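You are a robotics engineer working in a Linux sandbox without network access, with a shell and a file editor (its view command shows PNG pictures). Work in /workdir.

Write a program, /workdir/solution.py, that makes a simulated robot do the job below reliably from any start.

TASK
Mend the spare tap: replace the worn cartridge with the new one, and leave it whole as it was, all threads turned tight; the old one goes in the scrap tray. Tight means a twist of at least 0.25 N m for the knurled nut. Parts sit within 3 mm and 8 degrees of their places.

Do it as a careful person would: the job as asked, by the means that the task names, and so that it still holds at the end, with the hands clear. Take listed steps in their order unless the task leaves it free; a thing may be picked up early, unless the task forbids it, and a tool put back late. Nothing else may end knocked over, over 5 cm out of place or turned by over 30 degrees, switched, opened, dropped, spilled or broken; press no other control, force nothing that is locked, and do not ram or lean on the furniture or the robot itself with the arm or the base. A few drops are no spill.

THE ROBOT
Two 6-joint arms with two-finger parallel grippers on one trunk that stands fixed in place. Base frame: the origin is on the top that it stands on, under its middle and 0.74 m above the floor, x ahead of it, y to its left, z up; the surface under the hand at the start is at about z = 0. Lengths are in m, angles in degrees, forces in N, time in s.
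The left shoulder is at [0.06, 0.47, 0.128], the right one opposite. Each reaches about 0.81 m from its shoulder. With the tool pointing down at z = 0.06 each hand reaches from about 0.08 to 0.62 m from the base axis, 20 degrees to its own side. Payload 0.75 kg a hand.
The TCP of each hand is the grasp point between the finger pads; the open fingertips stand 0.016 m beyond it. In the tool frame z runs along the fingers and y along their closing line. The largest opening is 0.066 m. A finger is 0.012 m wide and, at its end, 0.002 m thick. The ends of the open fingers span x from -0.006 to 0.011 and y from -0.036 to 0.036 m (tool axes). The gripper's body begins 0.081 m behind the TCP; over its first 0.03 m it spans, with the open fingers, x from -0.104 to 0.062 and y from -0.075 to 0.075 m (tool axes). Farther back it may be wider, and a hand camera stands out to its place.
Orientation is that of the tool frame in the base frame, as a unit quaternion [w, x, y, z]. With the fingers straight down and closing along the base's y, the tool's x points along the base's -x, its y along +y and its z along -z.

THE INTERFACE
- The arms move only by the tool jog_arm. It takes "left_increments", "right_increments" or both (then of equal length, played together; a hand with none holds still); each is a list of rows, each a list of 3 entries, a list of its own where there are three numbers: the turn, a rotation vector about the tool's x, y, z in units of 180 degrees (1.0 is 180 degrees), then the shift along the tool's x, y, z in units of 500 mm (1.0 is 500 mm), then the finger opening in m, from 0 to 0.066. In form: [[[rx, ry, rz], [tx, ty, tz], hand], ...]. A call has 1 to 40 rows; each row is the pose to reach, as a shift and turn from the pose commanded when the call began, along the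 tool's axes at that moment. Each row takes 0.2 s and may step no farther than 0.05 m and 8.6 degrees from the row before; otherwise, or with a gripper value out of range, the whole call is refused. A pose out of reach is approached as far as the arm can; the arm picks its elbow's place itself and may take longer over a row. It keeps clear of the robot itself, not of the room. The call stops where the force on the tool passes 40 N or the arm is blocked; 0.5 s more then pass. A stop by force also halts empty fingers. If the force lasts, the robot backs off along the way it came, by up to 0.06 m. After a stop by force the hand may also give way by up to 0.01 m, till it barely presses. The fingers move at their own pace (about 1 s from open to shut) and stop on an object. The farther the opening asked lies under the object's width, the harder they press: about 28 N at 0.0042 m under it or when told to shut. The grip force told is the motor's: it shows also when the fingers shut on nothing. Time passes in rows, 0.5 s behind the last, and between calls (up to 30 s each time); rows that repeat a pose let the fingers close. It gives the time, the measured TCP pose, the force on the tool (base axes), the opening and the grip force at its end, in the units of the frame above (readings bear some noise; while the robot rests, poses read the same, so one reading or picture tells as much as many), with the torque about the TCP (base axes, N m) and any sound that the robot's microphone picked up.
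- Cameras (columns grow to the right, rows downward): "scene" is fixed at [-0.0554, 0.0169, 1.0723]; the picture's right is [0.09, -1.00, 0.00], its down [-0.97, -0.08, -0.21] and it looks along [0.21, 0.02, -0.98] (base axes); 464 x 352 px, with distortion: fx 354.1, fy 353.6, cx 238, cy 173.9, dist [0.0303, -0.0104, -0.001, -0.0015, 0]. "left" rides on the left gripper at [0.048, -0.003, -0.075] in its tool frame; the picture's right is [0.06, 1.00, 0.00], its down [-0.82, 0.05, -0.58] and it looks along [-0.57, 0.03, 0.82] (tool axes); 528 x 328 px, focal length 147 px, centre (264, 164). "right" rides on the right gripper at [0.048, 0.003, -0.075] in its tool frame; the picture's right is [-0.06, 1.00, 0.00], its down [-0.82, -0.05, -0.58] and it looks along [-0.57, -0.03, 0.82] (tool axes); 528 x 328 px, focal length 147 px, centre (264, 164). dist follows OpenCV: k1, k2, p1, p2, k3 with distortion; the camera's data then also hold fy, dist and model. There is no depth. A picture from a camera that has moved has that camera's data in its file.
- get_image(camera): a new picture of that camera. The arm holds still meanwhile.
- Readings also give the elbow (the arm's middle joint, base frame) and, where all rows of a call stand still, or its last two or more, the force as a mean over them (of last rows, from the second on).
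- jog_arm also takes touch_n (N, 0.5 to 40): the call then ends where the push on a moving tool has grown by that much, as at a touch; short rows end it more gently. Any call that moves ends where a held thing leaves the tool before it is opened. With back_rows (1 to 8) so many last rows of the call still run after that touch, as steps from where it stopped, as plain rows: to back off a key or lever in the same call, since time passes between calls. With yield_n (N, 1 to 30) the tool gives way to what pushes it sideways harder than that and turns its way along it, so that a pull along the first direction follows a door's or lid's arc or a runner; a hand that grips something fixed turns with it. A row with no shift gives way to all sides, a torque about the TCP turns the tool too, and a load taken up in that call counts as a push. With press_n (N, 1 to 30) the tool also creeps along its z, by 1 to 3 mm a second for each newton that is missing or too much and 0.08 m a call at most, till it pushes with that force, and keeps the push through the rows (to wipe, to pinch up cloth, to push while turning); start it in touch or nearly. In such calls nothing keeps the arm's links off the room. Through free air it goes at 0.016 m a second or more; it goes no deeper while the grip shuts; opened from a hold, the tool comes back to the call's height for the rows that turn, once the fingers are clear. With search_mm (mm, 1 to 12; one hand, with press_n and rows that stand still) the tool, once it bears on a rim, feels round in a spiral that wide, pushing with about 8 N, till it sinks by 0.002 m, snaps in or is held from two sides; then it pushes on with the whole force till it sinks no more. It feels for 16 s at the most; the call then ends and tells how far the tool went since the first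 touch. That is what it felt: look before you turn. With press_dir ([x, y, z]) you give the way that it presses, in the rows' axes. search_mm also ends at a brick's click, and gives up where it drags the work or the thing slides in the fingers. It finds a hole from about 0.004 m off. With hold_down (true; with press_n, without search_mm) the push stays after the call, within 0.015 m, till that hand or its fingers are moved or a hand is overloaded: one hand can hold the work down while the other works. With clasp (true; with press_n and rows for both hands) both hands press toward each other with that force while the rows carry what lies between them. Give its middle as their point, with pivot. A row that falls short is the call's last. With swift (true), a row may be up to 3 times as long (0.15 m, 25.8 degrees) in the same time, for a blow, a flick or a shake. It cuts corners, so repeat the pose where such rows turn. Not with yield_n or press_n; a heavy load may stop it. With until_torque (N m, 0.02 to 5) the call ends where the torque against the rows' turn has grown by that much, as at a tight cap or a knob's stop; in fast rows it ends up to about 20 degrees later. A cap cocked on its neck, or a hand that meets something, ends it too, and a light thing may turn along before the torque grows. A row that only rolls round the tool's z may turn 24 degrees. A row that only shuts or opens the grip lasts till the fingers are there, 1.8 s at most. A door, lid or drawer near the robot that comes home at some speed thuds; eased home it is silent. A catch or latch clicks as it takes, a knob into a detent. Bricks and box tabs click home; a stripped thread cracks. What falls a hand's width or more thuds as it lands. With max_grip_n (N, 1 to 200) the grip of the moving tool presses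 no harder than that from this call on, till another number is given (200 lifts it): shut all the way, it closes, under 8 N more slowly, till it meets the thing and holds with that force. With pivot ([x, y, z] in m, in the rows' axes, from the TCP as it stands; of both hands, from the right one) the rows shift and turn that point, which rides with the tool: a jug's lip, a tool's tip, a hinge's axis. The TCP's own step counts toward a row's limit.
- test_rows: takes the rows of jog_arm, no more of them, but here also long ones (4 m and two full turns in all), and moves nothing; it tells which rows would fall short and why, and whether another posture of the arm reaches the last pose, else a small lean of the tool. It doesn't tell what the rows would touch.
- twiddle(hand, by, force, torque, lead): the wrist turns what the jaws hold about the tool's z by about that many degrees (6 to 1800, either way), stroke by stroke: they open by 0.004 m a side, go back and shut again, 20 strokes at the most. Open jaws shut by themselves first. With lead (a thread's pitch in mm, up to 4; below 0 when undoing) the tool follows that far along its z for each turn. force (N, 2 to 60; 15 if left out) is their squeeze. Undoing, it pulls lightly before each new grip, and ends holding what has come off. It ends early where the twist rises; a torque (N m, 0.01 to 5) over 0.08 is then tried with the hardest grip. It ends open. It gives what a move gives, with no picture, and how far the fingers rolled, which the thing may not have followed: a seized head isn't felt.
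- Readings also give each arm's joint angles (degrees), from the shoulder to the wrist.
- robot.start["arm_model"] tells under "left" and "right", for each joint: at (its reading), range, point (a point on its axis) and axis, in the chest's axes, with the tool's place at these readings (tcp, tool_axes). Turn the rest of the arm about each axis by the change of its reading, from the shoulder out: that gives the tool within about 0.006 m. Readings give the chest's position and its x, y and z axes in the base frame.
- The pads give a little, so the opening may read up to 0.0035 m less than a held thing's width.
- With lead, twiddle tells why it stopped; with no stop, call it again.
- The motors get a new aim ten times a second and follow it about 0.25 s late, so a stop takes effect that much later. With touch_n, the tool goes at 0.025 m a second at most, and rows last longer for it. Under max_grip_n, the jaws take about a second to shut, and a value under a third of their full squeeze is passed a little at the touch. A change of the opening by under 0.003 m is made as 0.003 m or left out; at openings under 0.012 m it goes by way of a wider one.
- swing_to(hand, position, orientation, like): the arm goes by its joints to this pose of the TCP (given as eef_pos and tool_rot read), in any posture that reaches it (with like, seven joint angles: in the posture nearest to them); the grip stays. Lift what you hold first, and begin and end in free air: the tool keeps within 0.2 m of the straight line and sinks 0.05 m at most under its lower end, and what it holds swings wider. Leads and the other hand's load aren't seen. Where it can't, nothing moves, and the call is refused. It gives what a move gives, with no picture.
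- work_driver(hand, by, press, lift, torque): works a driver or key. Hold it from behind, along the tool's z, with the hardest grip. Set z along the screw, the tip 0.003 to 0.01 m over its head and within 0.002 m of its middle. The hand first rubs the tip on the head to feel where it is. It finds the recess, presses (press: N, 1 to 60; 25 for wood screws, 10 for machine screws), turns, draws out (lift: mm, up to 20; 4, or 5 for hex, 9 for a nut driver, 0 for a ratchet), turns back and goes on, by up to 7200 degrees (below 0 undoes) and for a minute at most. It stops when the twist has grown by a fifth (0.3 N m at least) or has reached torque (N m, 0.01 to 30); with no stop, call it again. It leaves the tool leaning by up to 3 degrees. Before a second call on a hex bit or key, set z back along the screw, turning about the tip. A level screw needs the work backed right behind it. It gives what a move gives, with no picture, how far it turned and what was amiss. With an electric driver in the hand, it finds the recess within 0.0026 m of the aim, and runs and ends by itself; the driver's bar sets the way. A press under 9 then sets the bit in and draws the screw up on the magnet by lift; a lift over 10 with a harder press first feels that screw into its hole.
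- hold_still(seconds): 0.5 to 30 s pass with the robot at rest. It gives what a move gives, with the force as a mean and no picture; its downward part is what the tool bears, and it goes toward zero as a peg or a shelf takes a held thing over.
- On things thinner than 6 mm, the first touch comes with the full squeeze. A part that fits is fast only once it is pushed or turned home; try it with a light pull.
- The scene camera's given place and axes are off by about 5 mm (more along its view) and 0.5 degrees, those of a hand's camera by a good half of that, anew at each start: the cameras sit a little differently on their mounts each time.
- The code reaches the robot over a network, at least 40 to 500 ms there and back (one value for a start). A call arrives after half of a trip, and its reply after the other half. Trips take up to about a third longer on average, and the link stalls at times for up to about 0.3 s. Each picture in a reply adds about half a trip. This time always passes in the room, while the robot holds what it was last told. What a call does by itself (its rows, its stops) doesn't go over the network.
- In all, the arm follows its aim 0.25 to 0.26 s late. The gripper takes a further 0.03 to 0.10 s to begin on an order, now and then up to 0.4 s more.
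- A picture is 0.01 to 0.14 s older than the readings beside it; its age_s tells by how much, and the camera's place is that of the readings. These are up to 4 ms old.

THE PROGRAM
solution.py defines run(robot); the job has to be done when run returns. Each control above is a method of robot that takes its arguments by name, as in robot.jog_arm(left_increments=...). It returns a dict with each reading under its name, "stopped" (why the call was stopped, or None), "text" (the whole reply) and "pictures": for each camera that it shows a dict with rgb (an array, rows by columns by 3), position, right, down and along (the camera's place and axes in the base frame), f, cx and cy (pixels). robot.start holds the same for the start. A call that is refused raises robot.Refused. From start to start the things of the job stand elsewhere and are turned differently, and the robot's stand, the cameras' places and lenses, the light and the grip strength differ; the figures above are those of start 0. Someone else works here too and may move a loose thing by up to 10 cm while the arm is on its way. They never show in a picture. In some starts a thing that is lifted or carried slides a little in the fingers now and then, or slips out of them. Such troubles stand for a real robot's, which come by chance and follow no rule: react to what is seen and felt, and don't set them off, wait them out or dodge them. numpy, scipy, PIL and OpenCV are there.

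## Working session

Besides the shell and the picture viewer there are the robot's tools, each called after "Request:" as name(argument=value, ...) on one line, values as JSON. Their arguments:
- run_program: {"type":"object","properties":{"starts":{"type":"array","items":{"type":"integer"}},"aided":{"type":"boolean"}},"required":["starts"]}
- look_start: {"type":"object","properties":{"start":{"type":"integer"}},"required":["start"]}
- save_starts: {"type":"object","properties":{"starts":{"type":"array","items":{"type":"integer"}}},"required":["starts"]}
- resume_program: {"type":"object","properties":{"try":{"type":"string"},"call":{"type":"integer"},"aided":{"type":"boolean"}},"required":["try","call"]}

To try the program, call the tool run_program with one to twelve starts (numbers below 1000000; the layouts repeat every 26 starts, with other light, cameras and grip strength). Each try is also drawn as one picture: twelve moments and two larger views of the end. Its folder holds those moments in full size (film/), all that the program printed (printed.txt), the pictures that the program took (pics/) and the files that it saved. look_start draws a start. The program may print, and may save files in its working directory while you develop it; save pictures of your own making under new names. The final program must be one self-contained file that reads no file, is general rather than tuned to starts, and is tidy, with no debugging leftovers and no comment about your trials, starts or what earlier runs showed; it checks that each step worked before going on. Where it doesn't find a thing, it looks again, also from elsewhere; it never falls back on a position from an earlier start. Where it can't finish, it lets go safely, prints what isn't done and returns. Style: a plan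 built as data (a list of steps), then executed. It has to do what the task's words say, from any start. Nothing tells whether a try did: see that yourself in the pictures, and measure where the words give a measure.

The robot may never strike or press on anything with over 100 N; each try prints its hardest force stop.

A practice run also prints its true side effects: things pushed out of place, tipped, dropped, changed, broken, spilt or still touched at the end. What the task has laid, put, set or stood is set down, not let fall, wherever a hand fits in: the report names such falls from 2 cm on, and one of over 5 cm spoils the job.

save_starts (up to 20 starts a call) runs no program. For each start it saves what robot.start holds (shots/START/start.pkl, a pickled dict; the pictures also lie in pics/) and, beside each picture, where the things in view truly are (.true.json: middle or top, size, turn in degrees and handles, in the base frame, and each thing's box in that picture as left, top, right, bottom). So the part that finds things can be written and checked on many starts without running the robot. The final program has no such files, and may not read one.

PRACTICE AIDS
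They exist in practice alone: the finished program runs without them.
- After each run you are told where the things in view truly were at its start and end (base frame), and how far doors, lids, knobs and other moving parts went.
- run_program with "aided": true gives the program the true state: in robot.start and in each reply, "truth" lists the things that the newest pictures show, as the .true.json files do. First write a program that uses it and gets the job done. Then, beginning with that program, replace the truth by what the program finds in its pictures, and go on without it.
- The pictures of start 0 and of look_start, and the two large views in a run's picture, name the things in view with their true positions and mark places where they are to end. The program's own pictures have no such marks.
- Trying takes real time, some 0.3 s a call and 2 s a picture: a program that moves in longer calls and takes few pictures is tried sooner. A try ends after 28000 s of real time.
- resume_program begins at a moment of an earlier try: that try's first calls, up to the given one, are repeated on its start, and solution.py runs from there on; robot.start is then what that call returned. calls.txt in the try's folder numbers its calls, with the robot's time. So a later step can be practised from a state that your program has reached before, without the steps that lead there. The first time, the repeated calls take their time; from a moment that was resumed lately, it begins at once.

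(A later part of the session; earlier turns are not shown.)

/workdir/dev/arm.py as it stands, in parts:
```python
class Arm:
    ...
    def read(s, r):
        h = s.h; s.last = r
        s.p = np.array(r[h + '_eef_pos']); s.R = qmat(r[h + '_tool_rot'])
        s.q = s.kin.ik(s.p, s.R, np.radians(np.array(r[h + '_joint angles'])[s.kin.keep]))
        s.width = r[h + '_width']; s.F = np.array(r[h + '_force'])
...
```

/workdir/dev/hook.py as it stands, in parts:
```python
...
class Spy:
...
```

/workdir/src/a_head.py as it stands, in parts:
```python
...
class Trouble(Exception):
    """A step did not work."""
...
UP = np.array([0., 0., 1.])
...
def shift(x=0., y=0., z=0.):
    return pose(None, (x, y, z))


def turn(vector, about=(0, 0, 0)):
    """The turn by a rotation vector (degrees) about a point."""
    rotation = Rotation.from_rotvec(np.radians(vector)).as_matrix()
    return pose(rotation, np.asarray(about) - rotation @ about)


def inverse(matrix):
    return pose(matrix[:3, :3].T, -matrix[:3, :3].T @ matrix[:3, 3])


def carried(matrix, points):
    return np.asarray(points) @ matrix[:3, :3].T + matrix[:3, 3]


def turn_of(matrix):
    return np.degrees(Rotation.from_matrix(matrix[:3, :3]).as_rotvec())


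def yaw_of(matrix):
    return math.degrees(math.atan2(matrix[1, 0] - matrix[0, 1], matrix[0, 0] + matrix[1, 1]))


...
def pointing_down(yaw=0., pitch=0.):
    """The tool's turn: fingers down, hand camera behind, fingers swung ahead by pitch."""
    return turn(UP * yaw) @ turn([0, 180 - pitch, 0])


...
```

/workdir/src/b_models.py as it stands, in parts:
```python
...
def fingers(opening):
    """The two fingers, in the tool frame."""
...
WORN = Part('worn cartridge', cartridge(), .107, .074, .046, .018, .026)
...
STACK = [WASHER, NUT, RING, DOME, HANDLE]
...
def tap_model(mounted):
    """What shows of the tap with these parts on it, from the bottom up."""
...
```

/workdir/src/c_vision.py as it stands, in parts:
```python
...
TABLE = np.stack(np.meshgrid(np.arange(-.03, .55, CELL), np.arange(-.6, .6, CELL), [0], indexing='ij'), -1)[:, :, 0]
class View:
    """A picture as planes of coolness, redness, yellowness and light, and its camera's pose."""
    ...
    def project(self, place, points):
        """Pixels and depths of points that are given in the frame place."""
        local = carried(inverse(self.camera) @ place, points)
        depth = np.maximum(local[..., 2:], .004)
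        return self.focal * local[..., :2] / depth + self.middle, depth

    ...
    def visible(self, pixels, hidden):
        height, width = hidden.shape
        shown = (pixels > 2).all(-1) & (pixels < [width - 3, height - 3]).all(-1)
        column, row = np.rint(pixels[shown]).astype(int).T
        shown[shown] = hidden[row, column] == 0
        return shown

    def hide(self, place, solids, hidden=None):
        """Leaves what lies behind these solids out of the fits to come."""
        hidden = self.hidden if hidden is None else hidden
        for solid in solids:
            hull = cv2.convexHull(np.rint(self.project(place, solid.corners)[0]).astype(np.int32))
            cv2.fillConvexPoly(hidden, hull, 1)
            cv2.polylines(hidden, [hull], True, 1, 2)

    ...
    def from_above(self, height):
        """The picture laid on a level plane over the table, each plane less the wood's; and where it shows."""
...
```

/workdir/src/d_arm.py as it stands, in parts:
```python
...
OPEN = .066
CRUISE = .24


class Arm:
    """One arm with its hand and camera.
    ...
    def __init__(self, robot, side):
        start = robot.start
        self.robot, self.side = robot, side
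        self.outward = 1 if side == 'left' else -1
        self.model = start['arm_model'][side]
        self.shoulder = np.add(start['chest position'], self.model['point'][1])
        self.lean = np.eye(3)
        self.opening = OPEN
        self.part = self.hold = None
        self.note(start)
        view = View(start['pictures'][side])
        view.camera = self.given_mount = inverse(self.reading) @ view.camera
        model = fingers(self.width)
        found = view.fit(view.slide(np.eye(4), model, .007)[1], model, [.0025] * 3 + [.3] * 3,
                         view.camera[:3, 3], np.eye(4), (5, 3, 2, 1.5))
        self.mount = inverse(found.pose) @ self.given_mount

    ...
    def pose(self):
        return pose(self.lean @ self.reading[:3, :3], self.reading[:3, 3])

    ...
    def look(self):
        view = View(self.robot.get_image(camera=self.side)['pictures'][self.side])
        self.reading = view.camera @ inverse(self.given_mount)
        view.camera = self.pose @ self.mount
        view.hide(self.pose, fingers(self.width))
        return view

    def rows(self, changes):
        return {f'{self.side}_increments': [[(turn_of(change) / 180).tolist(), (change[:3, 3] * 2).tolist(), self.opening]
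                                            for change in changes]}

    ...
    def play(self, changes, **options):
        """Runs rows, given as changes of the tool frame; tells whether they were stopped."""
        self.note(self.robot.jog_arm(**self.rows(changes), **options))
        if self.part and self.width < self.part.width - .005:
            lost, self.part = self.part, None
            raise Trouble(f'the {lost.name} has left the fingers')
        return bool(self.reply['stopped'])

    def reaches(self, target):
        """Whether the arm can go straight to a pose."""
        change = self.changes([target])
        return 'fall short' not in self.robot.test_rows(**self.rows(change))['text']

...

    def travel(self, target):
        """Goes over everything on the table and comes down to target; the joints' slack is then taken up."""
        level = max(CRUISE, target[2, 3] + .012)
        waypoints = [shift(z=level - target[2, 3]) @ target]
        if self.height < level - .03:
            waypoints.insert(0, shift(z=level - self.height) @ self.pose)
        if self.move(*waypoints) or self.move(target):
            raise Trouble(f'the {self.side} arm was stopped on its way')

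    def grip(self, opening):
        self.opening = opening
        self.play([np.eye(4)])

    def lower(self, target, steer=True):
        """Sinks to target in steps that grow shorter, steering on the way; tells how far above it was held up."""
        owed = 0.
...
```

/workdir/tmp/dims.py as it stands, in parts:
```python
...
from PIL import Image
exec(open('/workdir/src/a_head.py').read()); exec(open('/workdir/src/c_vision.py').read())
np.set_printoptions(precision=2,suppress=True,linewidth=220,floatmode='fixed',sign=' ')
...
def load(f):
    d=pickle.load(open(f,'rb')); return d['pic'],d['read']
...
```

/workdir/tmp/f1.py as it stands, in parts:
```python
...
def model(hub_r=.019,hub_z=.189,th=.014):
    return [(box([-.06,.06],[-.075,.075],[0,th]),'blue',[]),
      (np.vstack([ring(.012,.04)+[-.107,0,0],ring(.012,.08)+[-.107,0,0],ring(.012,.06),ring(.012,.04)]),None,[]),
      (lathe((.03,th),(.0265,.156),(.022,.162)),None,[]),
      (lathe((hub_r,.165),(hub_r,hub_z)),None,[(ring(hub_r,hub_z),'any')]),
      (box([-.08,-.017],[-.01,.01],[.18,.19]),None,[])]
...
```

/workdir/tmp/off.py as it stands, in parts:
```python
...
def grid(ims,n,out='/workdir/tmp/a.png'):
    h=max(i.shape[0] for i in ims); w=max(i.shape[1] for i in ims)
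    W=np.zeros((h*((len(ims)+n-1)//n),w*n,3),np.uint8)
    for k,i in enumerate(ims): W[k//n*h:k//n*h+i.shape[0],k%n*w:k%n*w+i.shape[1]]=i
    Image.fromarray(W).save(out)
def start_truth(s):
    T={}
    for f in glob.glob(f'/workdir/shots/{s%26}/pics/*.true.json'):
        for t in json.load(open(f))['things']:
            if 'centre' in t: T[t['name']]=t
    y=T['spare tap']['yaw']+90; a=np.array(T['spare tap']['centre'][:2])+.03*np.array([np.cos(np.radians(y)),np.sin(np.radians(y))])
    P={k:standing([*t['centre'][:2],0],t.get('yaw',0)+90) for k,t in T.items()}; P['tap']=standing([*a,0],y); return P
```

```bash
cd /workdir && export OMP_NUM_THREADS=1 OPENBLAS_NUM_THREADS=1 && cat > tmp/el.py <<'E'
exec(open('/workdir/tmp/off.py').read())
S=np.array([.06,.47,.128])
def elbow(T):
    w=T[:3,3]-.2*T[:3,2]-S; d=np.linalg.norm(w); a,b=.306,.30
    if d>a+b: return None,d
    el=np.arcsin(w[2]/d)+np.arccos((d*d+a*a-b*b)/(2*a*d)); h=w[:2]/np.linalg.norm(w[:2])
    return S+np.r_[h*a*np.cos(el),a*np.sin(el)],d
print('contact',elbow(shift(.2203,.2769,.2485)@pointing_down(-35.3,3.4)))
print('survey',elbow(shift(.22,.24,.28)@pointing_down(0,-10)))
print('home',elbow(shift(.30,.40,.30)@pointing_down(0,0)))
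for s in range(26):
    T=start_truth(s); ty=yaw_of(T['tap']); cy=yaw_of(T['new cartridge'])
    for p in range(0,50,5):
        e,d=elbow(shift(*T['tap'][:2,3],.235)@pointing_down(ty-90,p))
        if d<.59: break
    c=T['new cartridge'][:2,3]
    print(s,'pitch',p,'ty %d cy %d'%(ty,cy),[round(elbow(shift(*c,z)@pointing_down(cy-90,p))[0][1],3) for z in (.075,.12,.16,.24)], 'wrist r %.3f'%np.linalg.norm((shift(*c,0)@pointing_down(cy-90,p)@shift(z=-.2))[:2,3]-S[:2]))
E
python3 tmp/el.py; python3 - <<'E'
import json,glob
for s in range(26):
    T={}
    for f in glob.glob(f'/workdir/shots/{s}/pics/*.true.json'):
        for t in json.load(open(f))['things']:
            if 'centre' in t: T[t['name']]=t
    print(s,[(k,t['centre'][:2],t.get('yaw')) for k,t in T.items() if k not in('spare tap','new cartridge','mixer handle','dome cover','scrap tray','parts tray')])
E
```

```text
contact (array([ 0.02,  0.52,  0.43]), np.float64(0.39983558984934053))
survey (array([ 0.06,  0.47,  0.43]), np.float64(0.4610789463354685))
home (array([ 0.02,  0.48,  0.43]), np.float64(0.44820084783498565))
0 pitch 15 ty -15 cy 10 [np.float64(0.436), np.float64(0.459), np.float64(0.473), np.float64(0.483)] wrist r 0.286
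1 pitch 25 ty -15 cy 13 [np.float64(0.457), np.float64(0.484), np.float64(0.501), np.float64(0.514)] wrist r 0.255
2 pitch 0 ty 1 cy -22 [np.float64(0.496), np.float64(0.52), np.float64(0.534), np.float64(0.541)] wrist r 0.229
3 pitch 5 ty 19 cy -6 [np.float64(0.428), np.float64(0.45), np.float64(0.463), np.float64(0.472)] wrist r 0.298
4 pitch 0 ty 36 cy 6 [np.float64(0.426), np.float64(0.447), np.float64(0.459), np.float64(0.468)] wrist r 0.302
5 pitch 0 ty 9 cy -9 [np.float64(0.439), np.float64(0.461), np.float64(0.474), np.float64(0.483)] wrist r 0.287
6 pitch 0 ty -2 cy -7 [np.float64(0.417), np.float64(0.438), np.float64(0.45), np.float64(0.459)] wrist r 0.311
7 pitch 5 ty 27 cy 19 [np.float64(0.441), np.float64(0.463), np.float64(0.476), np.float64(0.485)] wrist r 0.284
8 pitch 0 ty 7 cy -18 [np.float64(0.443), np.float64(0.465), np.float64(0.479), np.float64(0.488)] wrist r 0.282
9 pitch 15 ty -9 cy 25 [np.float64(0.441), np.float64(0.463), np.float64(0.477), np.float64(0.488)] wrist r 0.282
10 pitch 10 ty -23 cy -25 [np.float64(0.493), np.float64(0.518), np.float64(0.531), np.float64(0.539)] wrist r 0.230
11 pitch 10 ty -2 cy -25 [np.float64(0.472), np.float64(0.497), np.float64(0.51), np.float64(0.52)] wrist r 0.250
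12 pitch 30 ty -2 cy -15 [np.float64(0.436), np.float64(0.463), np.float64(0.48), np.float64(0.497)] wrist r 0.272
13 pitch 15 ty 2 cy -15 [np.float64(0.49), np.float64(0.516), np.float64(0.53), np.float64(0.54)] wrist r 0.230
14 pitch 15 ty -19 cy -34 [np.float64(0.495), np.float64(0.521), np.float64(0.535), np.float64(0.544)] wrist r 0.225
15 pitch 25 ty -22 cy -13 [np.float64(0.474), np.float64(0.502), np.float64(0.519), np.float64(0.532)] wrist r 0.237
16 pitch 0 ty 29 cy 17 [np.float64(0.428), np.float64(0.449), np.float64(0.461), np.float64(0.47)] wrist r 0.300
17 pitch 5 ty -13 cy 10 [np.float64(0.414), np.float64(0.435), np.float64(0.447), np.float64(0.456)] wrist r 0.314
18 pitch 5 ty 2 cy -23 [np.float64(0.436), np.float64(0.458), np.float64(0.472), np.float64(0.481)] wrist r 0.289
19 pitch 35 ty -9 cy -4 [np.float64(0.427), np.float64(0.455), np.float64(0.474), np.float64(0.493)] wrist r 0.275
20 pitch 10 ty -25 cy -1 [np.float64(0.453), np.float64(0.477), np.float64(0.49), np.float64(0.5)] wrist r 0.270
21 pitch 0 ty 15 cy -3 [np.float64(0.436), np.float64(0.458), np.float64(0.471), np.float64(0.48)] wrist r 0.290
22 pitch 10 ty 13 cy -15 [np.float64(0.466), np.float64(0.49), np.float64(0.503), np.float64(0.512)] wrist r 0.256
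23 pitch 0 ty 6 cy 2 [np.float64(0.428), np.float64(0.449), np.float64(0.462), np.float64(0.471)] wrist r 0.299
24 pitch 15 ty 9 cy -18 [np.float64(0.461), np.float64(0.486), np.float64(0.5), np.float64(0.511)] wrist r 0.259
25 pitch 10 ty -4 cy 0 [np.float64(0.481), np.float64(0.505), np.float64(0.519), np.float64(0.528)] wrist r 0.242
0 [('leaflet', [0.457, 0.027], -86.0)]
1 [('leaflet', [0.449, -0.065], -85.0), ('napkin', [0.372, -0.583], None), ('linen basket', [0.37, -0.605], -90.0)]
2 [('leaflet', [0.454, 0.023], -88.0)]
3 [('leaflet', [0.444, -0.019], -91.0), ('napkin', [0.373, -0.533], None)]
4 [('leaflet', [0.456, -0.025], -87.0)]
5 [('leaflet', [0.429, 0.024], -93.0)]
6 [('leaflet', [0.456, 0.024], -96.0), ('napkin', [0.372, -0.533], None)]
7 [('leaflet', [0.448, 0.003], -89.0)]
8 [('leaflet', [0.437, 0.022], -92.0)]
9 [('leaflet', [0.45, -0.004], -87.0), ('napkin', [0.372, -0.533], None)]
10 [('leaflet', [0.45, 0.011], -88.0)]
11 [('napkin', [0.372, -0.533], None), ('leaflet', [0.433, 0.019], -101.0), ('linen basket', [0.37, -0.555], -90.0)]
12 [('napkin', [0.373, -0.633], None), ('leaflet', [0.457, -0.089], -92.0), ('linen basket', [0.37, -0.655], -90.0)]
13 [('napkin', [0.372, -0.533], None), ('linen basket', [0.37, -0.555], -90.0), ('leaflet', [0.455, -0.02], -85.0)]
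14 [('napkin', [0.373, -0.533], None), ('linen basket', [0.37, -0.555], -90.0), ('leaflet', [0.458, 0.021], -93.0)]
15 [('leaflet', [0.44, -0.06], -95.0), ('napkin', [0.373, -0.583], None)]
16 [('leaflet', [0.443, -0.007], -90.0)]
17 [('leaflet', [0.442, 0.011], -104.0)]
18 [('leaflet', [0.442, -0.056], -101.0), ('napkin', [0.372, -0.583], None), ('linen basket', [0.37, -0.605], -90.0)]
19 [('leaflet', [0.444, -0.079], -81.0), ('napkin', [0.373, -0.633], None)]
20 [('leaflet', [0.45, -0.028], -89.0)]
21 [('leaflet', [0.453, 0.008], -87.0)]
22 [('leaflet', [0.434, -0.024], -93.0), ('napkin', [0.372, -0.533], None)]
23 [('leaflet', [0.453, -0.009], -90.0)]
24 [('leaflet', [0.454, 0.012], -87.0)]
25 [('leaflet', [0.435, 0.013], -96.0), ('napkin', [0.372, -0.533], None)]
```

```bash
cd /workdir && python3 - <<'E'
import re
p='src/d_arm.py'; s=open(p).read()
old=s[s.index('    def travel(self'):s.index('    def grip(self')]
new='''    def travel(self, target):
        """Goes over everything on the table and comes down to target; the joints' slack is then taken up."""
        def above(place, least):
            tucked = np.linalg.norm(self.wrist(place)[:2]) < .31
            return shift(z=max(TUCKED if tucked else CRUISE, least) - place[2, 3]) @ place

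        first, last = above(self.pose, self.height), above(target, target[2, 3] + .012)
        middle = between(first, last, .5)
        way = [first, shift(z=max(CRUISE - middle[2, 3], 0)) @ middle, last]
        if np.linalg.norm((first - last)[:2, 3]) < .04:
            way = [shift(z=max(self.height - target[2, 3], .012)) @ target]
        if self.move(*way) or self.move(target):
            raise Trouble(f'the {self.side} arm was stopped on its way')

'''
s=s.replace(old,new)
s=s.replace('CRUISE = .24\n','CRUISE = .24\nTUCKED = .16  # near the shoulder, a higher hand would swing the elbow out over the table\'s edge\n')
old=s[s.index('    def reaches(self'):s.index('    def travel(self')]
new='''    def wrist(self, place):
        """Where the wrist is, seen from the shoulder, with the tool at place."""
        return carried(place, -UP * self.lengths[2]) - self.shoulder

    def spans(self, place):
        """Whether the arm is long enough for a pose without being stretched out."""
        return np.linalg.norm(self.wrist(place)) < sum(self.lengths[:2]) - .012

    def reaches(self, *targets):
        """Whether the arm can go straight from pose to pose."""
        return 'fall short' not in self.robot.test_rows(**self.rows(self.changes(targets)))['text']

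    def move(self, *waypoints, pace=.03, **options):
        """Goes straight from waypoint to waypoint, by at most pace a row."""
        targets = [self.pose]
        for waypoint in waypoints:
            start = targets[-1]
            change = inverse(start) @ waypoint
            count = math.ceil(max(np.linalg.norm(change[:3, 3]) / pace, np.linalg.norm(turn_of(change)) / 8, 1))
            targets += [between(start, waypoint, (row + 1) / count) for row in range(count)]
        changes = [np.eye(4)] + self.changes(targets[1:])
        return any(self.play([inverse(changes[first]) @ change for change in changes[first + 1:first + 41]], **options)
                   for first in range(0, len(changes) - 1, 40))

'''
s=s.replace(old,new)
s=s.replace("        self.lean = np.eye(3)\n","        joints = [self.model['point'][k] for k in (1, 3, 5)] + [self.model['tcp']]\n        self.lengths = np.linalg.norm(np.diff(joints, axis=0), axis=1)\n        self.lean = np.eye(3)\n")
open(p,'w').write(s)
p='src/a_head.py'; s=open(p).read()
s=s.replace('''def yaw_of(''','''def between(first, last, share):
    way, roll = (last - first)[:3, 3], turn_of(last @ inverse(first))
    return shift(*way * share) @ turn(roll * share, first[:3, 3]) @ first


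def yaw_of(''')
open(p,'w').write(s)
E
cat > dev/s2.py <<'E'
def run(robot):
    robot = Spy(robot); L, R = Arm(robot, 'left'), Arm(robot, 'right'); T = {}
    for a in (L, R):
        a.travel(shift(.22, .24 * a.outward, .28) @ pointing_down(0, -10)); a.look()
        T.update({t['name']: t for t in robot.truth if 'centre' in t})
        a.travel(shift(.35, .29 * a.outward, .28) @ pointing_down(0, 0)); a.look()
        a.move(shift(.30, .40 * a.outward, .30) @ pointing_down(0, 0))
    y = T['spare tap']['yaw'] + 90; c = np.array(T['spare tap']['centre'][:2]) + .03 * np.array([np.cos(np.radians(y)), np.sin(np.radians(y))])
    a = min((L, R), key=lambda a: np.linalg.norm(a.shoulder[:2] - c))
    a.travel(shift(*c, .235) @ pointing_down(y)); a.look()
    a.travel(shift(*c, .215) @ pointing_down(y)); a.look()
    a.travel(shift(.30, .40 * a.outward, .30) @ pointing_down(0, 0))
    pitch = next(p for p in range(0, 50, 5) if L.spans(shift(*c, .24) @ pointing_down(y - 90, p)))
    L.travel(shift(*c, .228) @ pointing_down(y - 90, pitch)); L.look()
    n = T['new cartridge']; cy = n['yaw'] + 90
    for dy, z in ((0, .14), (45, .11), (0, .11)):
        L.travel(shift(*n['centre'][:2], z) @ pointing_down(cy - 90 + dy, pitch)); L.look()
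    print('\n' * 1600)
E
cat src/*.py dev/hook.py dev/s2.py > solution.py
```

```text
(no output)
```

Request:
run_program(starts=[28,36,38,40,41,45,49,43], aided=true)

```text
start 28: the program ran to its end; ended at 41 s after 34 calls; force stops 0; side effects: none; picture: runs/019_start28/film.png
truly, at the start (base frame, m): spare tap middle [0.164, 0.009, 0.067], turned -89.0 degrees; new cartridge middle [0.077, 0.242, 0.041], turned -112.0 degrees; mixer handle middle [0.163, 0.009, 0.177], turned -89.0 degrees; dome cover middle [0.194, 0.01, 0.139], turned -89.0 degrees; scrap tray top [0.123, -0.176, 0.004], turned -91.0 degrees; leaflet middle [0.454, 0.023, 0.133], turned -88.0 degrees; scrap tray middle [0.123, -0.176, 0.013], turned -91.0 degrees; parts tray middle [0.142, 0.28, 0.006], turned -112.0 degrees
truly, at the end (base frame, m): spare tap middle [0.164, 0.009, 0.067], turned -89.0 degrees; new cartridge middle [0.077, 0.242, 0.041], turned -112.0 degrees; mixer handle middle [0.163, 0.009, 0.177], turned -89.0 degrees; dome cover middle [0.194, 0.01, 0.139], turned -89.0 degrees; scrap tray top [0.123, -0.176, 0.004], turned -91.0 degrees; parts tray middle [0.142, 0.28, 0.006], turned -112.0 degrees; napkin middle [0.373, -0.483, 0.027], its own corners [[0.411, -0.481, 0.006], [0.45, -0.544, 0.025], [0.287, -0.612, 0.007], [0.294, -0.364, 0.044]], 36% lying open; linen basket middle [0.37, -0.505, 0.033], turned -90.0 degrees; scrap tray middle [0.123, -0.176, 0.013], turned -91.0 degrees; leaflet middle [0.454, 0.023, 0.133], turned -88.0 degrees
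.8 0.2] F [2.4, -0.6, 2.8] Tz -0.04 w 65.9 g 0.1 
  #23 30s l [194.6  10.9 232.3] yaw -88.5 lean [-1.0  1.0] F [-1.6, 5.7, -2.8] Tz -0.03 w 65.9 g 0.0 
  #24 31s l [193.7   7.8 230.1] yaw -89.4 lean [-0.2  0.1] F [0.1, -1.6, 2.9] Tz 0.0 w 65.9 g 0.0 
  #25 look
  #26 34s l [ 79.7 242.3 158.6] yaw -111.6 lean [ 0.1 -0.1] F [0.9, -2.2, 0.4] Tz -0.02 w 65.9 g 0.1 
  #27 35s l [ 76.5 242.5 142.7] yaw -112.2 lean [0.4 0.2] F [0.6, 0.7, 1.8] Tz 0.02 w 65.9 g 0.1 
  #28 look
  #29 37s l [ 76.3 242.5 139.6] yaw -67.6 lean [0.1 0.3] F [-0.1, -0.2, 0.4] Tz -0.04 w 65.9 g 0.1 
  #30 38s l [ 76.1 241.5 113.3] yaw -67.0 lean [-0.0  0.0] F [-0.7, 0.6, 0.9] Tz -0.03 w 65.9 g 0.0 
  #31 look
  #32 40s l [ 76.8 245.2 115.0] yaw -111.3 lean [-1.2 -0.0] F [-0.6, -0.9, -2.7] Tz 0.03 w 65.9 g 0.0 
  #33 40s l [ 77.4 239.2 113.9] yaw -112.2 lean [0.7 0.0] F [0.2, -2.9, 1.2] Tz -0.02 w 65.9 g 0.1 
  #34 look

start 36: the program ran to its end; ended at 43 s after 34 calls; force stops 0; side effects: none; picture: runs/019_start36/film.png
truly, at the start (base frame, m): spare tap middle [0.211, -0.009, 0.067], turned -113.0 degrees; new cartridge middle [0.071, 0.21, 0.041], turned -115.0 degrees; mixer handle middle [0.21, -0.008, 0.177], turned -113.0 degrees; dome cover middle [0.238, -0.02, 0.139], turned -113.0 degrees; scrap tray top [0.156, -0.22, 0.004], turned -105.0 degrees; scrap tray middle [0.156, -0.22, 0.013], turned -105.0 degrees; leaflet middle [0.45, 0.011, 0.133], turned -88.0 degrees; parts tray middle [0.138, 0.245, 0.006], turned -115.0 degrees
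truly, at the end (base frame, m): spare tap middle [0.211, -0.009, 0.067], turned -113.0 degrees; new cartridge middle [0.071, 0.21, 0.041], turned -115.0 degrees; mixer handle middle [0.21, -0.008, 0.177], turned -113.0 degrees; dome cover middle [0.238, -0.02, 0.139], turned -113.0 degrees; scrap tray top [0.156, -0.22, 0.004], turned -105.0 degrees; parts tray middle [0.138, 0.245, 0.006], turned -115.0 degrees; napkin middle [0.373, -0.533, 0.027], its own corners [[0.411, -0.531, 0.006], [0.45, -0.594, 0.025], [0.287, -0.662, 0.007], [0.294, -0.414, 0.044]], 36% lying open; linen basket middle [0.37, -0.555, 0.033], turned -90.0 degrees; scrap tray middle [0.156, -0.22, 0.013], turned -105.0 degrees; leaflet middle [0.45, 0.011, 0.133], turned -88.0 degrees
1  0.2] F [3.3, 0.6, 2.9] Tz 0.05 w 65.9 g 0.1 
  #23 32s l [237.1 -16.3 235.2] yaw -112.7 lean [ 8.3 -3.6] F [-2.0, 5.7, -2.8] Tz 0.02 w 65.9 g 0.0 
  #24 33s l [236.9 -21.7 230.5] yaw -113.3 lean [ 8.9 -4.1] F [0.2, 1.6, 0.3] Tz 0.01 w 65.9 g 0.0 
  #25 look
  #26 36s l [ 72.4 208.6 154.4] yaw -115.2 lean [ 9.0 -4.2] F [0.8, -2.7, 0.5] Tz -0.01 w 65.9 g 0.0 
  #27 37s l [ 71.6 210.5 142.6] yaw -114.9 lean [ 9.5 -4.0] F [-0.2, 0.0, 0.6] Tz 0.0 w 65.9 g 0.0 
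  #28 look
  #29 39s l [ 70.7 211.4 139.7] yaw -70.2 lean [9.5 3.3] F [1.2, 0.8, -1.6] Tz -0.03 w 65.9 g 0.1 
  #30 40s l [ 70.8 208.4 114.1] yaw -69.6 lean [9.5 3.4] F [0.3, -0.2, 1.7] Tz 0.02 w 65.9 g 0.0 
  #31 look
  #32 42s l [ 71.1 213.2 117.7] yaw -115.0 lean [ 8.6 -3.9] F [-1.4, 0.6, -1.4] Tz -0.02 w 65.9 g 0.1 
  #33 43s l [ 71.2 208.8 114.7] yaw -115.3 lean [ 9.6 -4.0] F [-0.9, -0.5, 1.9] Tz -0.02 w 65.9 g 0.1 
  #34 look

start 38: the program ran to its end; ended at 45 s after 34 calls; force stops 0; side effects: none; picture: runs/019_start38/film.png
truly, at the start (base frame, m): spare tap middle [0.142, -0.124, 0.067], turned -92.0 degrees; new cartridge middle [0.094, 0.108, 0.041], turned -105.0 degrees; mixer handle middle [0.141, -0.124, 0.177], turned -92.0 degrees; dome cover middle [0.172, -0.126, 0.139], turned -92.0 degrees; scrap tray top [0.174, -0.319, 0.004], turned -100.0 degrees; scrap tray middle [0.174, -0.319, 0.013], turned -100.0 degrees; leaflet middle [0.457, -0.089, 0.133], turned -92.0 degrees; napkin middle [0.373, -0.633, 0.027], its own corners [[0.411, -0.631, 0.006], [0.45, -0.694, 0.025], [0.287, -0.762, 0.007], [0.294, -0.514, 0.044]], 36% lying open
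truly, at the end (base frame, m): spare tap middle [0.142, -0.124, 0.067], turned -92.0 degrees; new cartridge middle [0.094, 0.108, 0.041], turned -105.0 degrees; mixer handle middle [0.141, -0.124, 0.177], turned -92.0 degrees; dome cover middle [0.172, -0.126, 0.139], turned -92.0 degrees; scrap tray top [0.174, -0.319, 0.004], turned -100.0 degrees; parts tray middle [0.154, 0.154, 0.006], turned -105.0 degrees; scrap tray middle [0.174, -0.319, 0.013], turned -100.0 degrees; napkin middle [0.373, -0.633, 0.027], its own corners [[0.411, -0.631, 0.006], [0.45, -0.694, 0.025], [0.287, -0.762, 0.007], [0.294, -0.514, 0.044]], 36% lying open; linen basket middle [0.37, -0.655, 0.033], turned -90.0 degrees; leaflet middle [0.457, -0.089, 0.133], turned -92.0 degrees
[1.3, 0.1, 1.2] Tz 0.02 w 65.9 g 0.1 
  #23 33s l [ 173.7 -121.8  232.5] yaw -91.6 lean [28.9 -0.2] F [-1.5, 6.7, -2.4] Tz 0.07 w 65.9 g 0.1 
  #24 34s l [ 171.3 -126.6  229.9] yaw -91.8 lean [30.1 -0.9] F [1.4, -1.2, 1.4] Tz -0.01 w 65.9 g 0.2 
  #25 look
  #26 37s l [ 95.9 105.8 156.6] yaw -105.1 lean [28.5 -7.7] F [0.8, -3.5, 0.4] Tz -0.03 w 65.9 g 0.1 
  #27 38s l [ 93.7 108.8 144.1] yaw -105.2 lean [29.5 -7.8] F [0.7, -1.0, 1.2] Tz -0.03 w 65.9 g 0.1 
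  #28 look
  #29 40s l [ 94.5 112.0 140.1] yaw -59.6 lean [26.1 14.8] F [0.5, 3.1, -1.5] Tz -0.02 w 65.9 g 0.1 
  #30 41s l [ 93.8 105.1 115.7] yaw -60.2 lean [26.5 15.0] F [0.6, -0.4, 1.0] Tz 0.04 w 65.9 g 0.1 
  #31 look
  #32 43s l [ 92.0 110.7 117.5] yaw -104.9 lean [28.2 -7.6] F [-1.1, 2.7, -1.1] Tz 0.04 w 65.9 g 0.1 
  #33 44s l [ 93.6 105.7 114.0] yaw -105.5 lean [29.0 -7.8] F [-0.1, 0.2, 1.1] Tz -0.05 w 65.9 g 0.1 
  #34 look

start 40: the program ran to its end; ended at 41 s after 34 calls; force stops 0; side effects: none; picture: runs/019_start40/film.png
truly, at the start (base frame, m): spare tap middle [0.2, -0.033, 0.067], turned -110.0 degrees; new cartridge middle [0.063, 0.205, 0.041], turned -125.0 degrees; mixer handle middle [0.199, -0.033, 0.177], turned -110.0 degrees; dome cover middle [0.228, -0.043, 0.139], turned -110.0 degrees; scrap tray top [0.126, -0.23, 0.004], turned -66.0 degrees; scrap tray middle [0.126, -0.23, 0.013], turned -66.0 degrees; leaflet middle [0.458, 0.021, 0.133], turned -93.0 degrees; napkin middle [0.373, -0.533, 0.027], its own corners [[0.411, -0.531, 0.006], [0.45, -0.594, 0.025], [0.287, -0.662, 0.007], [0.294, -0.414, 0.044]], 36% lying open; parts tray middle [0.136, 0.228, 0.006], turned -125.0 degrees
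truly, at the end (base frame, m): spare tap middle [0.2, -0.033, 0.067], turned -110.0 degrees; new cartridge middle [0.063, 0.205, 0.041], turned -125.0 degrees; mixer handle middle [0.199, -0.033, 0.177], turned -110.0 degrees; dome cover middle [0.228, -0.043, 0.139], turned -110.0 degrees; scrap tray top [0.126, -0.23, 0.004], turned -66.0 degrees; parts tray middle [0.136, 0.228, 0.006], turned -125.0 degrees; napkin middle [0.373, -0.533, 0.027], its own corners [[0.411, -0.531, 0.006], [0.45, -0.594, 0.025], [0.287, -0.662, 0.007], [0.294, -0.414, 0.044]], 36% lying open; linen basket middle [0.37, -0.555, 0.033], turned -90.0 degrees; scrap tray middle [0.126, -0.23, 0.013], turned -66.0 degrees; leaflet middle [0.458, 0.021, 0.133], turned -93.0 degrees
] F [2.6, 0.8, 1.6] Tz 0.01 w 66.0 g 0.1 
  #23 30s l [224.7 -41.0 233.1] yaw -109.9 lean [13.0 -4.7] F [-2.0, 7.2, -3.6] Tz 0.04 w 66.0 g 0.0 
  #24 31s l [226.2 -44.7 227.6] yaw -110.3 lean [13.8 -5.1] F [1.6, -4.0, 2.6] Tz -0.03 w 66.0 g 0.1 
  #25 look
  #26 34s l [ 66.8 206.2 163.2] yaw -125.1 lean [12.8 -8.5] F [1.5, -2.4, 1.2] Tz -0.02 w 66.0 g 0.1 
  #27 35s l [ 63.3 206.3 143.9] yaw -125.1 lean [13.0 -8.4] F [0.1, -0.2, 1.1] Tz -0.04 w 66.0 g 0.0 
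  #28 look
  #29 37s l [ 60.5 205.3 139.1] yaw -80.1 lean [14.5  2.4] F [-0.3, -1.8, -0.8] Tz 0.0 w 66.0 g 0.1 
  #30 38s l [ 61.9 205.7 114.2] yaw -80.1 lean [14.7  2.2] F [-1.1, -0.4, 0.7] Tz 0.0 w 66.0 g 0.1 
  #31 look
  #32 40s l [ 63.2 208.5 115.4] yaw -124.8 lean [12.0 -8.3] F [-1.0, 2.4, -1.3] Tz 0.03 w 66.0 g 0.0 
  #33 40s l [ 63.4 205.3 112.1] yaw -125.4 lean [11.9 -8.8] F [-0.6, 0.8, 0.2] Tz -0.04 w 66.0 g 0.1 
  #34 look

start 41: the program ran to its end; ended at 46 s after 34 calls; force stops 0; side effects: none; picture: runs/019_start41/film.png
truly, at the start (base frame, m): spare tap middle [0.186, -0.061, 0.067], turned -112.0 degrees; new cartridge middle [0.065, 0.152, 0.041], turned -104.0 degrees; mixer handle middle [0.185, -0.061, 0.177], turned -112.0 degrees; dome cover middle [0.214, -0.072, 0.139], turned -112.0 degrees; scrap tray top [0.174, -0.286, 0.004], turned -95.0 degrees; napkin middle [0.372, -0.583, 0.027], its own corners [[0.411, -0.581, 0.006], [0.45, -0.644, 0.025], [0.287, -0.712, 0.007], [0.294, -0.464, 0.044]], 36% lying open; linen basket middle [0.37, -0.605, 0.033], turned -90.0 degrees; scrap tray middle [0.174, -0.286, 0.013], turned -95.0 degrees
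truly, at the end (base frame, m): spare tap middle [0.186, -0.061, 0.067], turned -112.0 degrees; new cartridge middle [0.065, 0.152, 0.041], turned -104.0 degrees; mixer handle middle [0.185, -0.061, 0.177], turned -112.0 degrees; dome cover middle [0.214, -0.072, 0.139], turned -112.0 degrees; scrap tray top [0.174, -0.286, 0.004], turned -95.0 degrees; parts tray middle [0.124, 0.199, 0.006], turned -104.0 degrees; napkin middle [0.372, -0.583, 0.027], its own corners [[0.411, -0.581, 0.006], [0.45, -0.644, 0.025], [0.287, -0.712, 0.007], [0.294, -0.464, 0.044]], 36% lying open; scrap tray middle [0.174, -0.286, 0.013], turned -95.0 degrees; linen basket middle [0.37, -0.605, 0.033], turned -90.0 degrees; leaflet middle [0.44, -0.06, 0.133], turned -95.0 degrees
3] F [1.8, 0.8, 3.1] Tz -0.02 w 66.0 g 0.1 
  #23 34s l [210.0 -69.7 238.5] yaw -111.7 lean [17.9 -6.9] F [-3.1, 5.9, -3.3] Tz 0.07 w 66.0 g 0.1 
  #24 35s l [212.6 -74.8 217.6] yaw -112.3 lean [17.8 -7.9] F [3.1, -7.2, 1.8] Tz -0.01 w 66.0 g 0.0 
  #25 look
  #26 38s l [ 67.1 149.6 166.8] yaw -104.1 lean [20.0 -4.4] F [0.3, -3.4, 0.2] Tz -0.02 w 66.0 g 0.0 
  #27 39s l [ 65.5 152.4 144.1] yaw -104.0 lean [20.3 -4.5] F [0.6, -0.8, 0.9] Tz -0.05 w 66.0 g 0.1 
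  #28 look
  #29 41s l [ 64.7 156.1 138.7] yaw -59.1 lean [16.5  9.8] F [-0.1, 2.2, -1.2] Tz -0.01 w 66.0 g 0.1 
  #30 42s l [ 65.9 148.7 116.7] yaw -58.7 lean [17.6 10.6] F [1.0, -1.7, 1.6] Tz 0.06 w 66.0 g 0.0 
  #31 look
  #32 44s l [ 62.0 153.8 115.5] yaw -104.3 lean [18.7 -4.9] F [0.0, 0.9, -1.9] Tz -0.02 w 66.0 g 0.0 
  #33 45s l [ 65.4 150.0 115.6] yaw -104.4 lean [20.1 -4.8] F [0.1, 0.3, 2.0] Tz 0.0 w 66.0 g 0.0 
  #34 look

start 45: the program ran to its end; ended at 40 s after 34 calls; force stops 0; side effects: none; picture: runs/019_start45/film.png
truly, at the start (base frame, m): spare tap middle [0.155, -0.127, 0.067], turned -99.0 degrees; new cartridge middle [0.115, 0.088, 0.041], turned -94.0 degrees; mixer handle middle [0.154, -0.127, 0.177], turned -99.0 degrees; dome cover middle [0.184, -0.132, 0.139], turned -99.0 degrees; scrap tray top [0.136, -0.318, 0.004], turned -129.0 degrees; scrap tray middle [0.136, -0.318, 0.013], turned -129.0 degrees; napkin middle [0.373, -0.633, 0.027], its own corners [[0.411, -0.631, 0.006], [0.45, -0.694, 0.025], [0.287, -0.762, 0.007], [0.294, -0.514, 0.044]], 36% lying open; leaflet middle [0.444, -0.079, 0.133], turned -81.0 degrees
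truly, at the end (base frame, m): spare tap middle [0.155, -0.127, 0.067], turned -99.0 degrees; new cartridge middle [0.115, 0.088, 0.041], turned -94.0 degrees; mixer handle middle [0.154, -0.127, 0.177], turned -99.0 degrees; dome cover middle [0.184, -0.132, 0.139], turned -99.0 degrees; scrap tray top [0.136, -0.318, 0.004], turned -129.0 degrees; parts tray middle [0.165, 0.145, 0.006], turned -94.0 degrees; scrap tray middle [0.136, -0.318, 0.013], turned -129.0 degrees; leaflet middle [0.444, -0.079, 0.133], turned -81.0 degrees; napkin middle [0.373, -0.633, 0.027], its own corners [[0.411, -0.631, 0.006], [0.45, -0.694, 0.025], [0.287, -0.762, 0.007], [0.294, -0.514, 0.044]], 36% lying open; linen basket middle [0.37, -0.655, 0.033], turned -90.0 degrees
0] F [0.8, 0.0, 2.4] Tz 0.0 w 65.9 g 0.0 
  #23 30s l [ 185.9 -128.2  232.8] yaw -98.6 lean [33.5 -4.9] F [-2.2, 6.7, -3.0] Tz 0.03 w 65.9 g 0.1 
  #24 31s l [ 185.3 -133.8  233.8] yaw -99.1 lean [34.9 -5.3] F [-0.1, -1.9, 2.3] Tz 0.02 w 65.9 g 0.1 
  #25 look
  #26 34s l [115.0  86.7 157.9] yaw -94.2 lean [34.5 -2.4] F [0.5, -3.6, 0.6] Tz 0.01 w 65.9 g 0.0 
  #27 34s l [112.8  89.0 146.5] yaw -94.3 lean [35.5 -2.6] F [0.0, -0.5, 2.1] Tz 0.03 w 65.9 g 0.1 
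  #28 look
  #29 36s l [114.9  91.6 139.7] yaw -48.9 lean [26.4 22.8] F [0.4, 3.2, -0.8] Tz -0.01 w 65.9 g 0.1 
  #30 37s l [115.2  84.1 115.4] yaw -48.0 lean [26.4 23.4] F [-0.8, -1.0, 2.7] Tz 0.09 w 65.9 g 0.2 
  #31 look
  #32 39s l [114.1  92.1 112.1] yaw -94.5 lean [33.4 -2.5] F [-0.5, -0.3, -2.7] Tz 0.05 w 65.9 g 0.0 
  #33 40s l [114.2  86.3 116.1] yaw -94.1 lean [35.3 -2.6] F [-0.8, 0.8, 0.3] Tz -0.06 w 65.9 g 0.1 
  #34 look

start 49: the program ran to its end; ended at 42 s after 34 calls; force stops 0; side effects: none; picture: runs/019_start49/film.png
truly, at the start (base frame, m): spare tap middle [0.227, 0.028, 0.067], turned -84.0 degrees; new cartridge middle [0.126, 0.178, 0.041], turned -88.0 degrees; mixer handle middle [0.226, 0.028, 0.177], turned -84.0 degrees; dome cover middle [0.257, 0.031, 0.139], turned -84.0 degrees; scrap tray top [0.144, -0.208, 0.004], turned -99.0 degrees; leaflet middle [0.453, -0.01, 0.133], turned -90.0 degrees; scrap tray middle [0.144, -0.208, 0.013], turned -99.0 degrees; parts tray middle [0.17, 0.24, 0.006], turned -88.0 degrees
truly, at the end (base frame, m): spare tap middle [0.227, 0.028, 0.067], turned -84.0 degrees; new cartridge middle [0.126, 0.178, 0.041], turned -88.0 degrees; mixer handle middle [0.226, 0.028, 0.177], turned -84.0 degrees; dome cover middle [0.257, 0.031, 0.139], turned -84.0 degrees; scrap tray top [0.144, -0.208, 0.004], turned -99.0 degrees; parts tray middle [0.17, 0.24, 0.006], turned -88.0 degrees; napkin middle [0.372, -0.533, 0.027], its own corners [[0.411, -0.531, 0.006], [0.45, -0.594, 0.025], [0.287, -0.662, 0.007], [0.294, -0.414, 0.044]], 36% lying open; linen basket middle [0.37, -0.555, 0.033], turned -90.0 degrees; leaflet middle [0.453, -0.01, 0.133], turned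 -90.0 degrees; scrap tray middle [0.144, -0.208, 0.013], turned -99.0 degrees
 [ 0.7 -0.1] F [3.3, -0.7, 2.3] Tz 0.0 w 66.0 g 0.1 
  #23 31s l [256.3  31.1 236.4] yaw -83.7 lean [-0.9  0.8] F [-2.2, 6.6, -1.7] Tz 0.02 w 66.0 g 0.1 
  #24 32s l [257.8  28.8 227.5] yaw -84.4 lean [-0.5 -0.0] F [1.7, -3.3, 2.0] Tz 0.02 w 66.0 g 0.0 
  #25 look
  #26 35s l [126.0 177.2 159.3] yaw -87.9 lean [-0.0  0.2] F [0.1, -2.4, 0.2] Tz -0.01 w 66.0 g 0.0 
  #27 36s l [125.6 179.5 143.8] yaw -87.9 lean [0.6 0.3] F [0.7, -1.3, 2.3] Tz 0.0 w 66.0 g 0.0 
  #28 look
  #29 38s l [124.5 179.8 141.3] yaw -43.5 lean [ 0.2 -0.1] F [-1.1, 1.2, 0.0] Tz -0.03 w 66.0 g 0.0 
  #30 39s l [125.7 176.1 112.4] yaw -43.1 lean [0.3 0.0] F [0.5, -0.7, 1.3] Tz 0.04 w 66.0 g 0.0 
  #31 look
  #32 41s l [125.8 181.1 114.0] yaw -87.5 lean [-1.0 -0.3] F [-0.7, -0.2, -2.2] Tz -0.01 w 66.0 g 0.0 
  #33 42s l [126.3 177.7 114.1] yaw -87.7 lean [-0.1 -0.1] F [-0.5, -2.2, -0.3] Tz 0.0 w 66.0 g 0.1 
  #34 look

start 43: the program ran to its end; ended at 42 s after 34 calls; force stops 0; side effects: none; picture: runs/019_start43/film.png
truly, at the start (base frame, m): spare tap middle [0.172, -0.018, 0.067], turned -104.0 degrees; new cartridge middle [0.12, 0.144, 0.041], turned -79.0 degrees; mixer handle middle [0.171, -0.017, 0.177], turned -104.0 degrees; dome cover middle [0.201, -0.025, 0.139], turned -104.0 degrees; scrap tray top [0.12, -0.231, 0.004], turned -101.0 degrees; scrap tray middle [0.12, -0.231, 0.013], turned -101.0 degrees; napkin middle [0.372, -0.533, 0.027], its own corners [[0.411, -0.531, 0.006], [0.45, -0.594, 0.025], [0.287, -0.662, 0.007], [0.294, -0.414, 0.044]], 36% lying open; leaflet middle [0.442, 0.011, 0.133], turned -104.0 degrees; linen basket middle [0.37, -0.555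, 0.033], turned -90.0 degrees; parts tray middle [0.154, 0.211, 0.006], turned -79.0 degrees
truly, at the end (base frame, m): spare tap middle [0.172, -0.018, 0.067], turned -104.0 degrees; new cartridge middle [0.12, 0.144, 0.041], turned -79.0 degrees; mixer handle middle [0.171, -0.017, 0.177], turned -104.0 degrees; dome cover middle [0.201, -0.025, 0.139], turned -104.0 degrees; worn cartridge middle [0.2, -0.025, 0.144], turned -104.0 degrees; scrap tray top [0.12, -0.231, 0.004], turned -101.0 degrees; parts tray middle [0.154, 0.211, 0.006], turned -79.0 degrees; napkin middle [0.372, -0.533, 0.027], its own corners [[0.411, -0.531, 0.006], [0.45, -0.594, 0.025], [0.287, -0.662, 0.007], [0.294, -0.414, 0.044]], 36% lying open; linen basket middle [0.37, -0.555, 0.033], turned -90.0 degrees; leaflet middle [0.442, 0.011, 0.133], turned -104.0 degrees; scrap tray middle [0.12, -0.231, 0.013], turned -101.0 degrees
.3 lean [-0.5  0.5] F [1.5, 0.6, 1.9] Tz 0.01 w 66.0 g 0.0 
  #23 31s l [199.6 -24.8 236.5] yaw -103.5 lean [ 4.1 -0.6] F [-2.4, 8.0, -4.3] Tz 0.0 w 66.0 g 0.0 
  #24 32s l [201.4 -27.9 220.3] yaw -103.9 lean [ 4.1 -1.5] F [1.6, -6.9, 3.0] Tz 0.0 w 66.0 g 0.0 
  #25 look
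  #26 35s l [122.5 146.1 242.8] yaw -79.5 lean [5.3 1.0] F [1.2, -3.6, 2.2] Tz 0.02 w 66.0 g 0.1 
  #27 36s l [118.2 142.8 145.7] yaw -79.0 lean [6.1 1.1] F [-0.6, 0.0, 1.2] Tz 0.02 w 66.0 g 0.1 
  #28 look
  #29 38s l [119.7 145.8 140.0] yaw -33.9 lean [2.3 4.0] F [-0.7, 3.0, -1.7] Tz -0.02 w 66.0 g 0.0 
  #30 39s l [120.0 141.3 114.5] yaw -34.1 lean [3.3 4.0] F [0.2, -0.4, 1.3] Tz -0.01 w 66.0 g 0.2 
  #31 look
  #32 41s l [119.6 144.0 115.1] yaw -79.2 lean [4.1 1.0] F [0.6, -2.5, -0.8] Tz -0.03 w 66.0 g 0.1 
  #33 42s l [120.1 144.7 111.2] yaw -79.1 lean [4.8 0.9] F [0.7, -4.2, -0.6] Tz 0.03 w 66.0 g 0.0 
  #34 look
```

```bash
cd /workdir && export OMP_NUM_THREADS=1 OPENBLAS_NUM_THREADS=1 && ls runs/019_start28 && cat >> tmp/off.py <<'E'
def load(f):
    d=pickle.load(open(f,'rb')); v=View(d['pic']); v.camera=d['pose']@d['mount']; v.hide(d['pose'],fingers(d['width'])); v.rgb=d['pic']['rgb']; v.d=d; v.tool=d['pose']; return v
def looks(run,s): return sorted(glob.glob(f'/workdir/runs/{run:03d}_start{s}/v*.pkl'))
E
cat > tmp/s3.py <<'E'
exec(open('/workdir/tmp/off.py').read())
ims=[]
for s in (28,36,38,40,41,45,49,43):
    F=looks(19,s); T=start_truth(s)
    side=F[:2] if s in (28,49) else F[2:4]
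    for f in side:
        v=load(f); v.hide(T['tap'],tap_model([WORN]+STACK))
        px,dp=v.project(np.eye(4),TABLE); sh=v.visible(px,v.hidden)&(dp[...,0]>.02)
        im=cv2.remap(v.rgb,px[...,0].astype('f'),px[...,1].astype('f'),cv2.INTER_LINEAR)*sh[...,None]
        sl=(slice(None),slice(170,400)) if s in (28,49) else (slice(None),slice(0,230))
        ims.append(np.ascontiguousarray(im[sl][::-1,::-1]))
        pl,sh=v.from_above(0)
        im=np.dstack([np.clip(128+pl[...,1]*800,0,255),np.clip(128+pl[...,2]*800,0,255),np.clip(128+pl[...,0]*600,0,255)]).astype(np.uint8)*sh[...,None]
        ims.append(np.ascontiguousarray(im[sl][::-1,::-1]))
grid(ims,8)
E
python3 tmp/s3.py
```

```text
calls.txt
film
film.png
pics
printed.txt
solution.py
v003.pkl
v006.pkl
v010.pkl
v013.pkl
v017.pkl
v020.pkl
v025.pkl
v028.pkl
v031.pkl
v034.pkl
```

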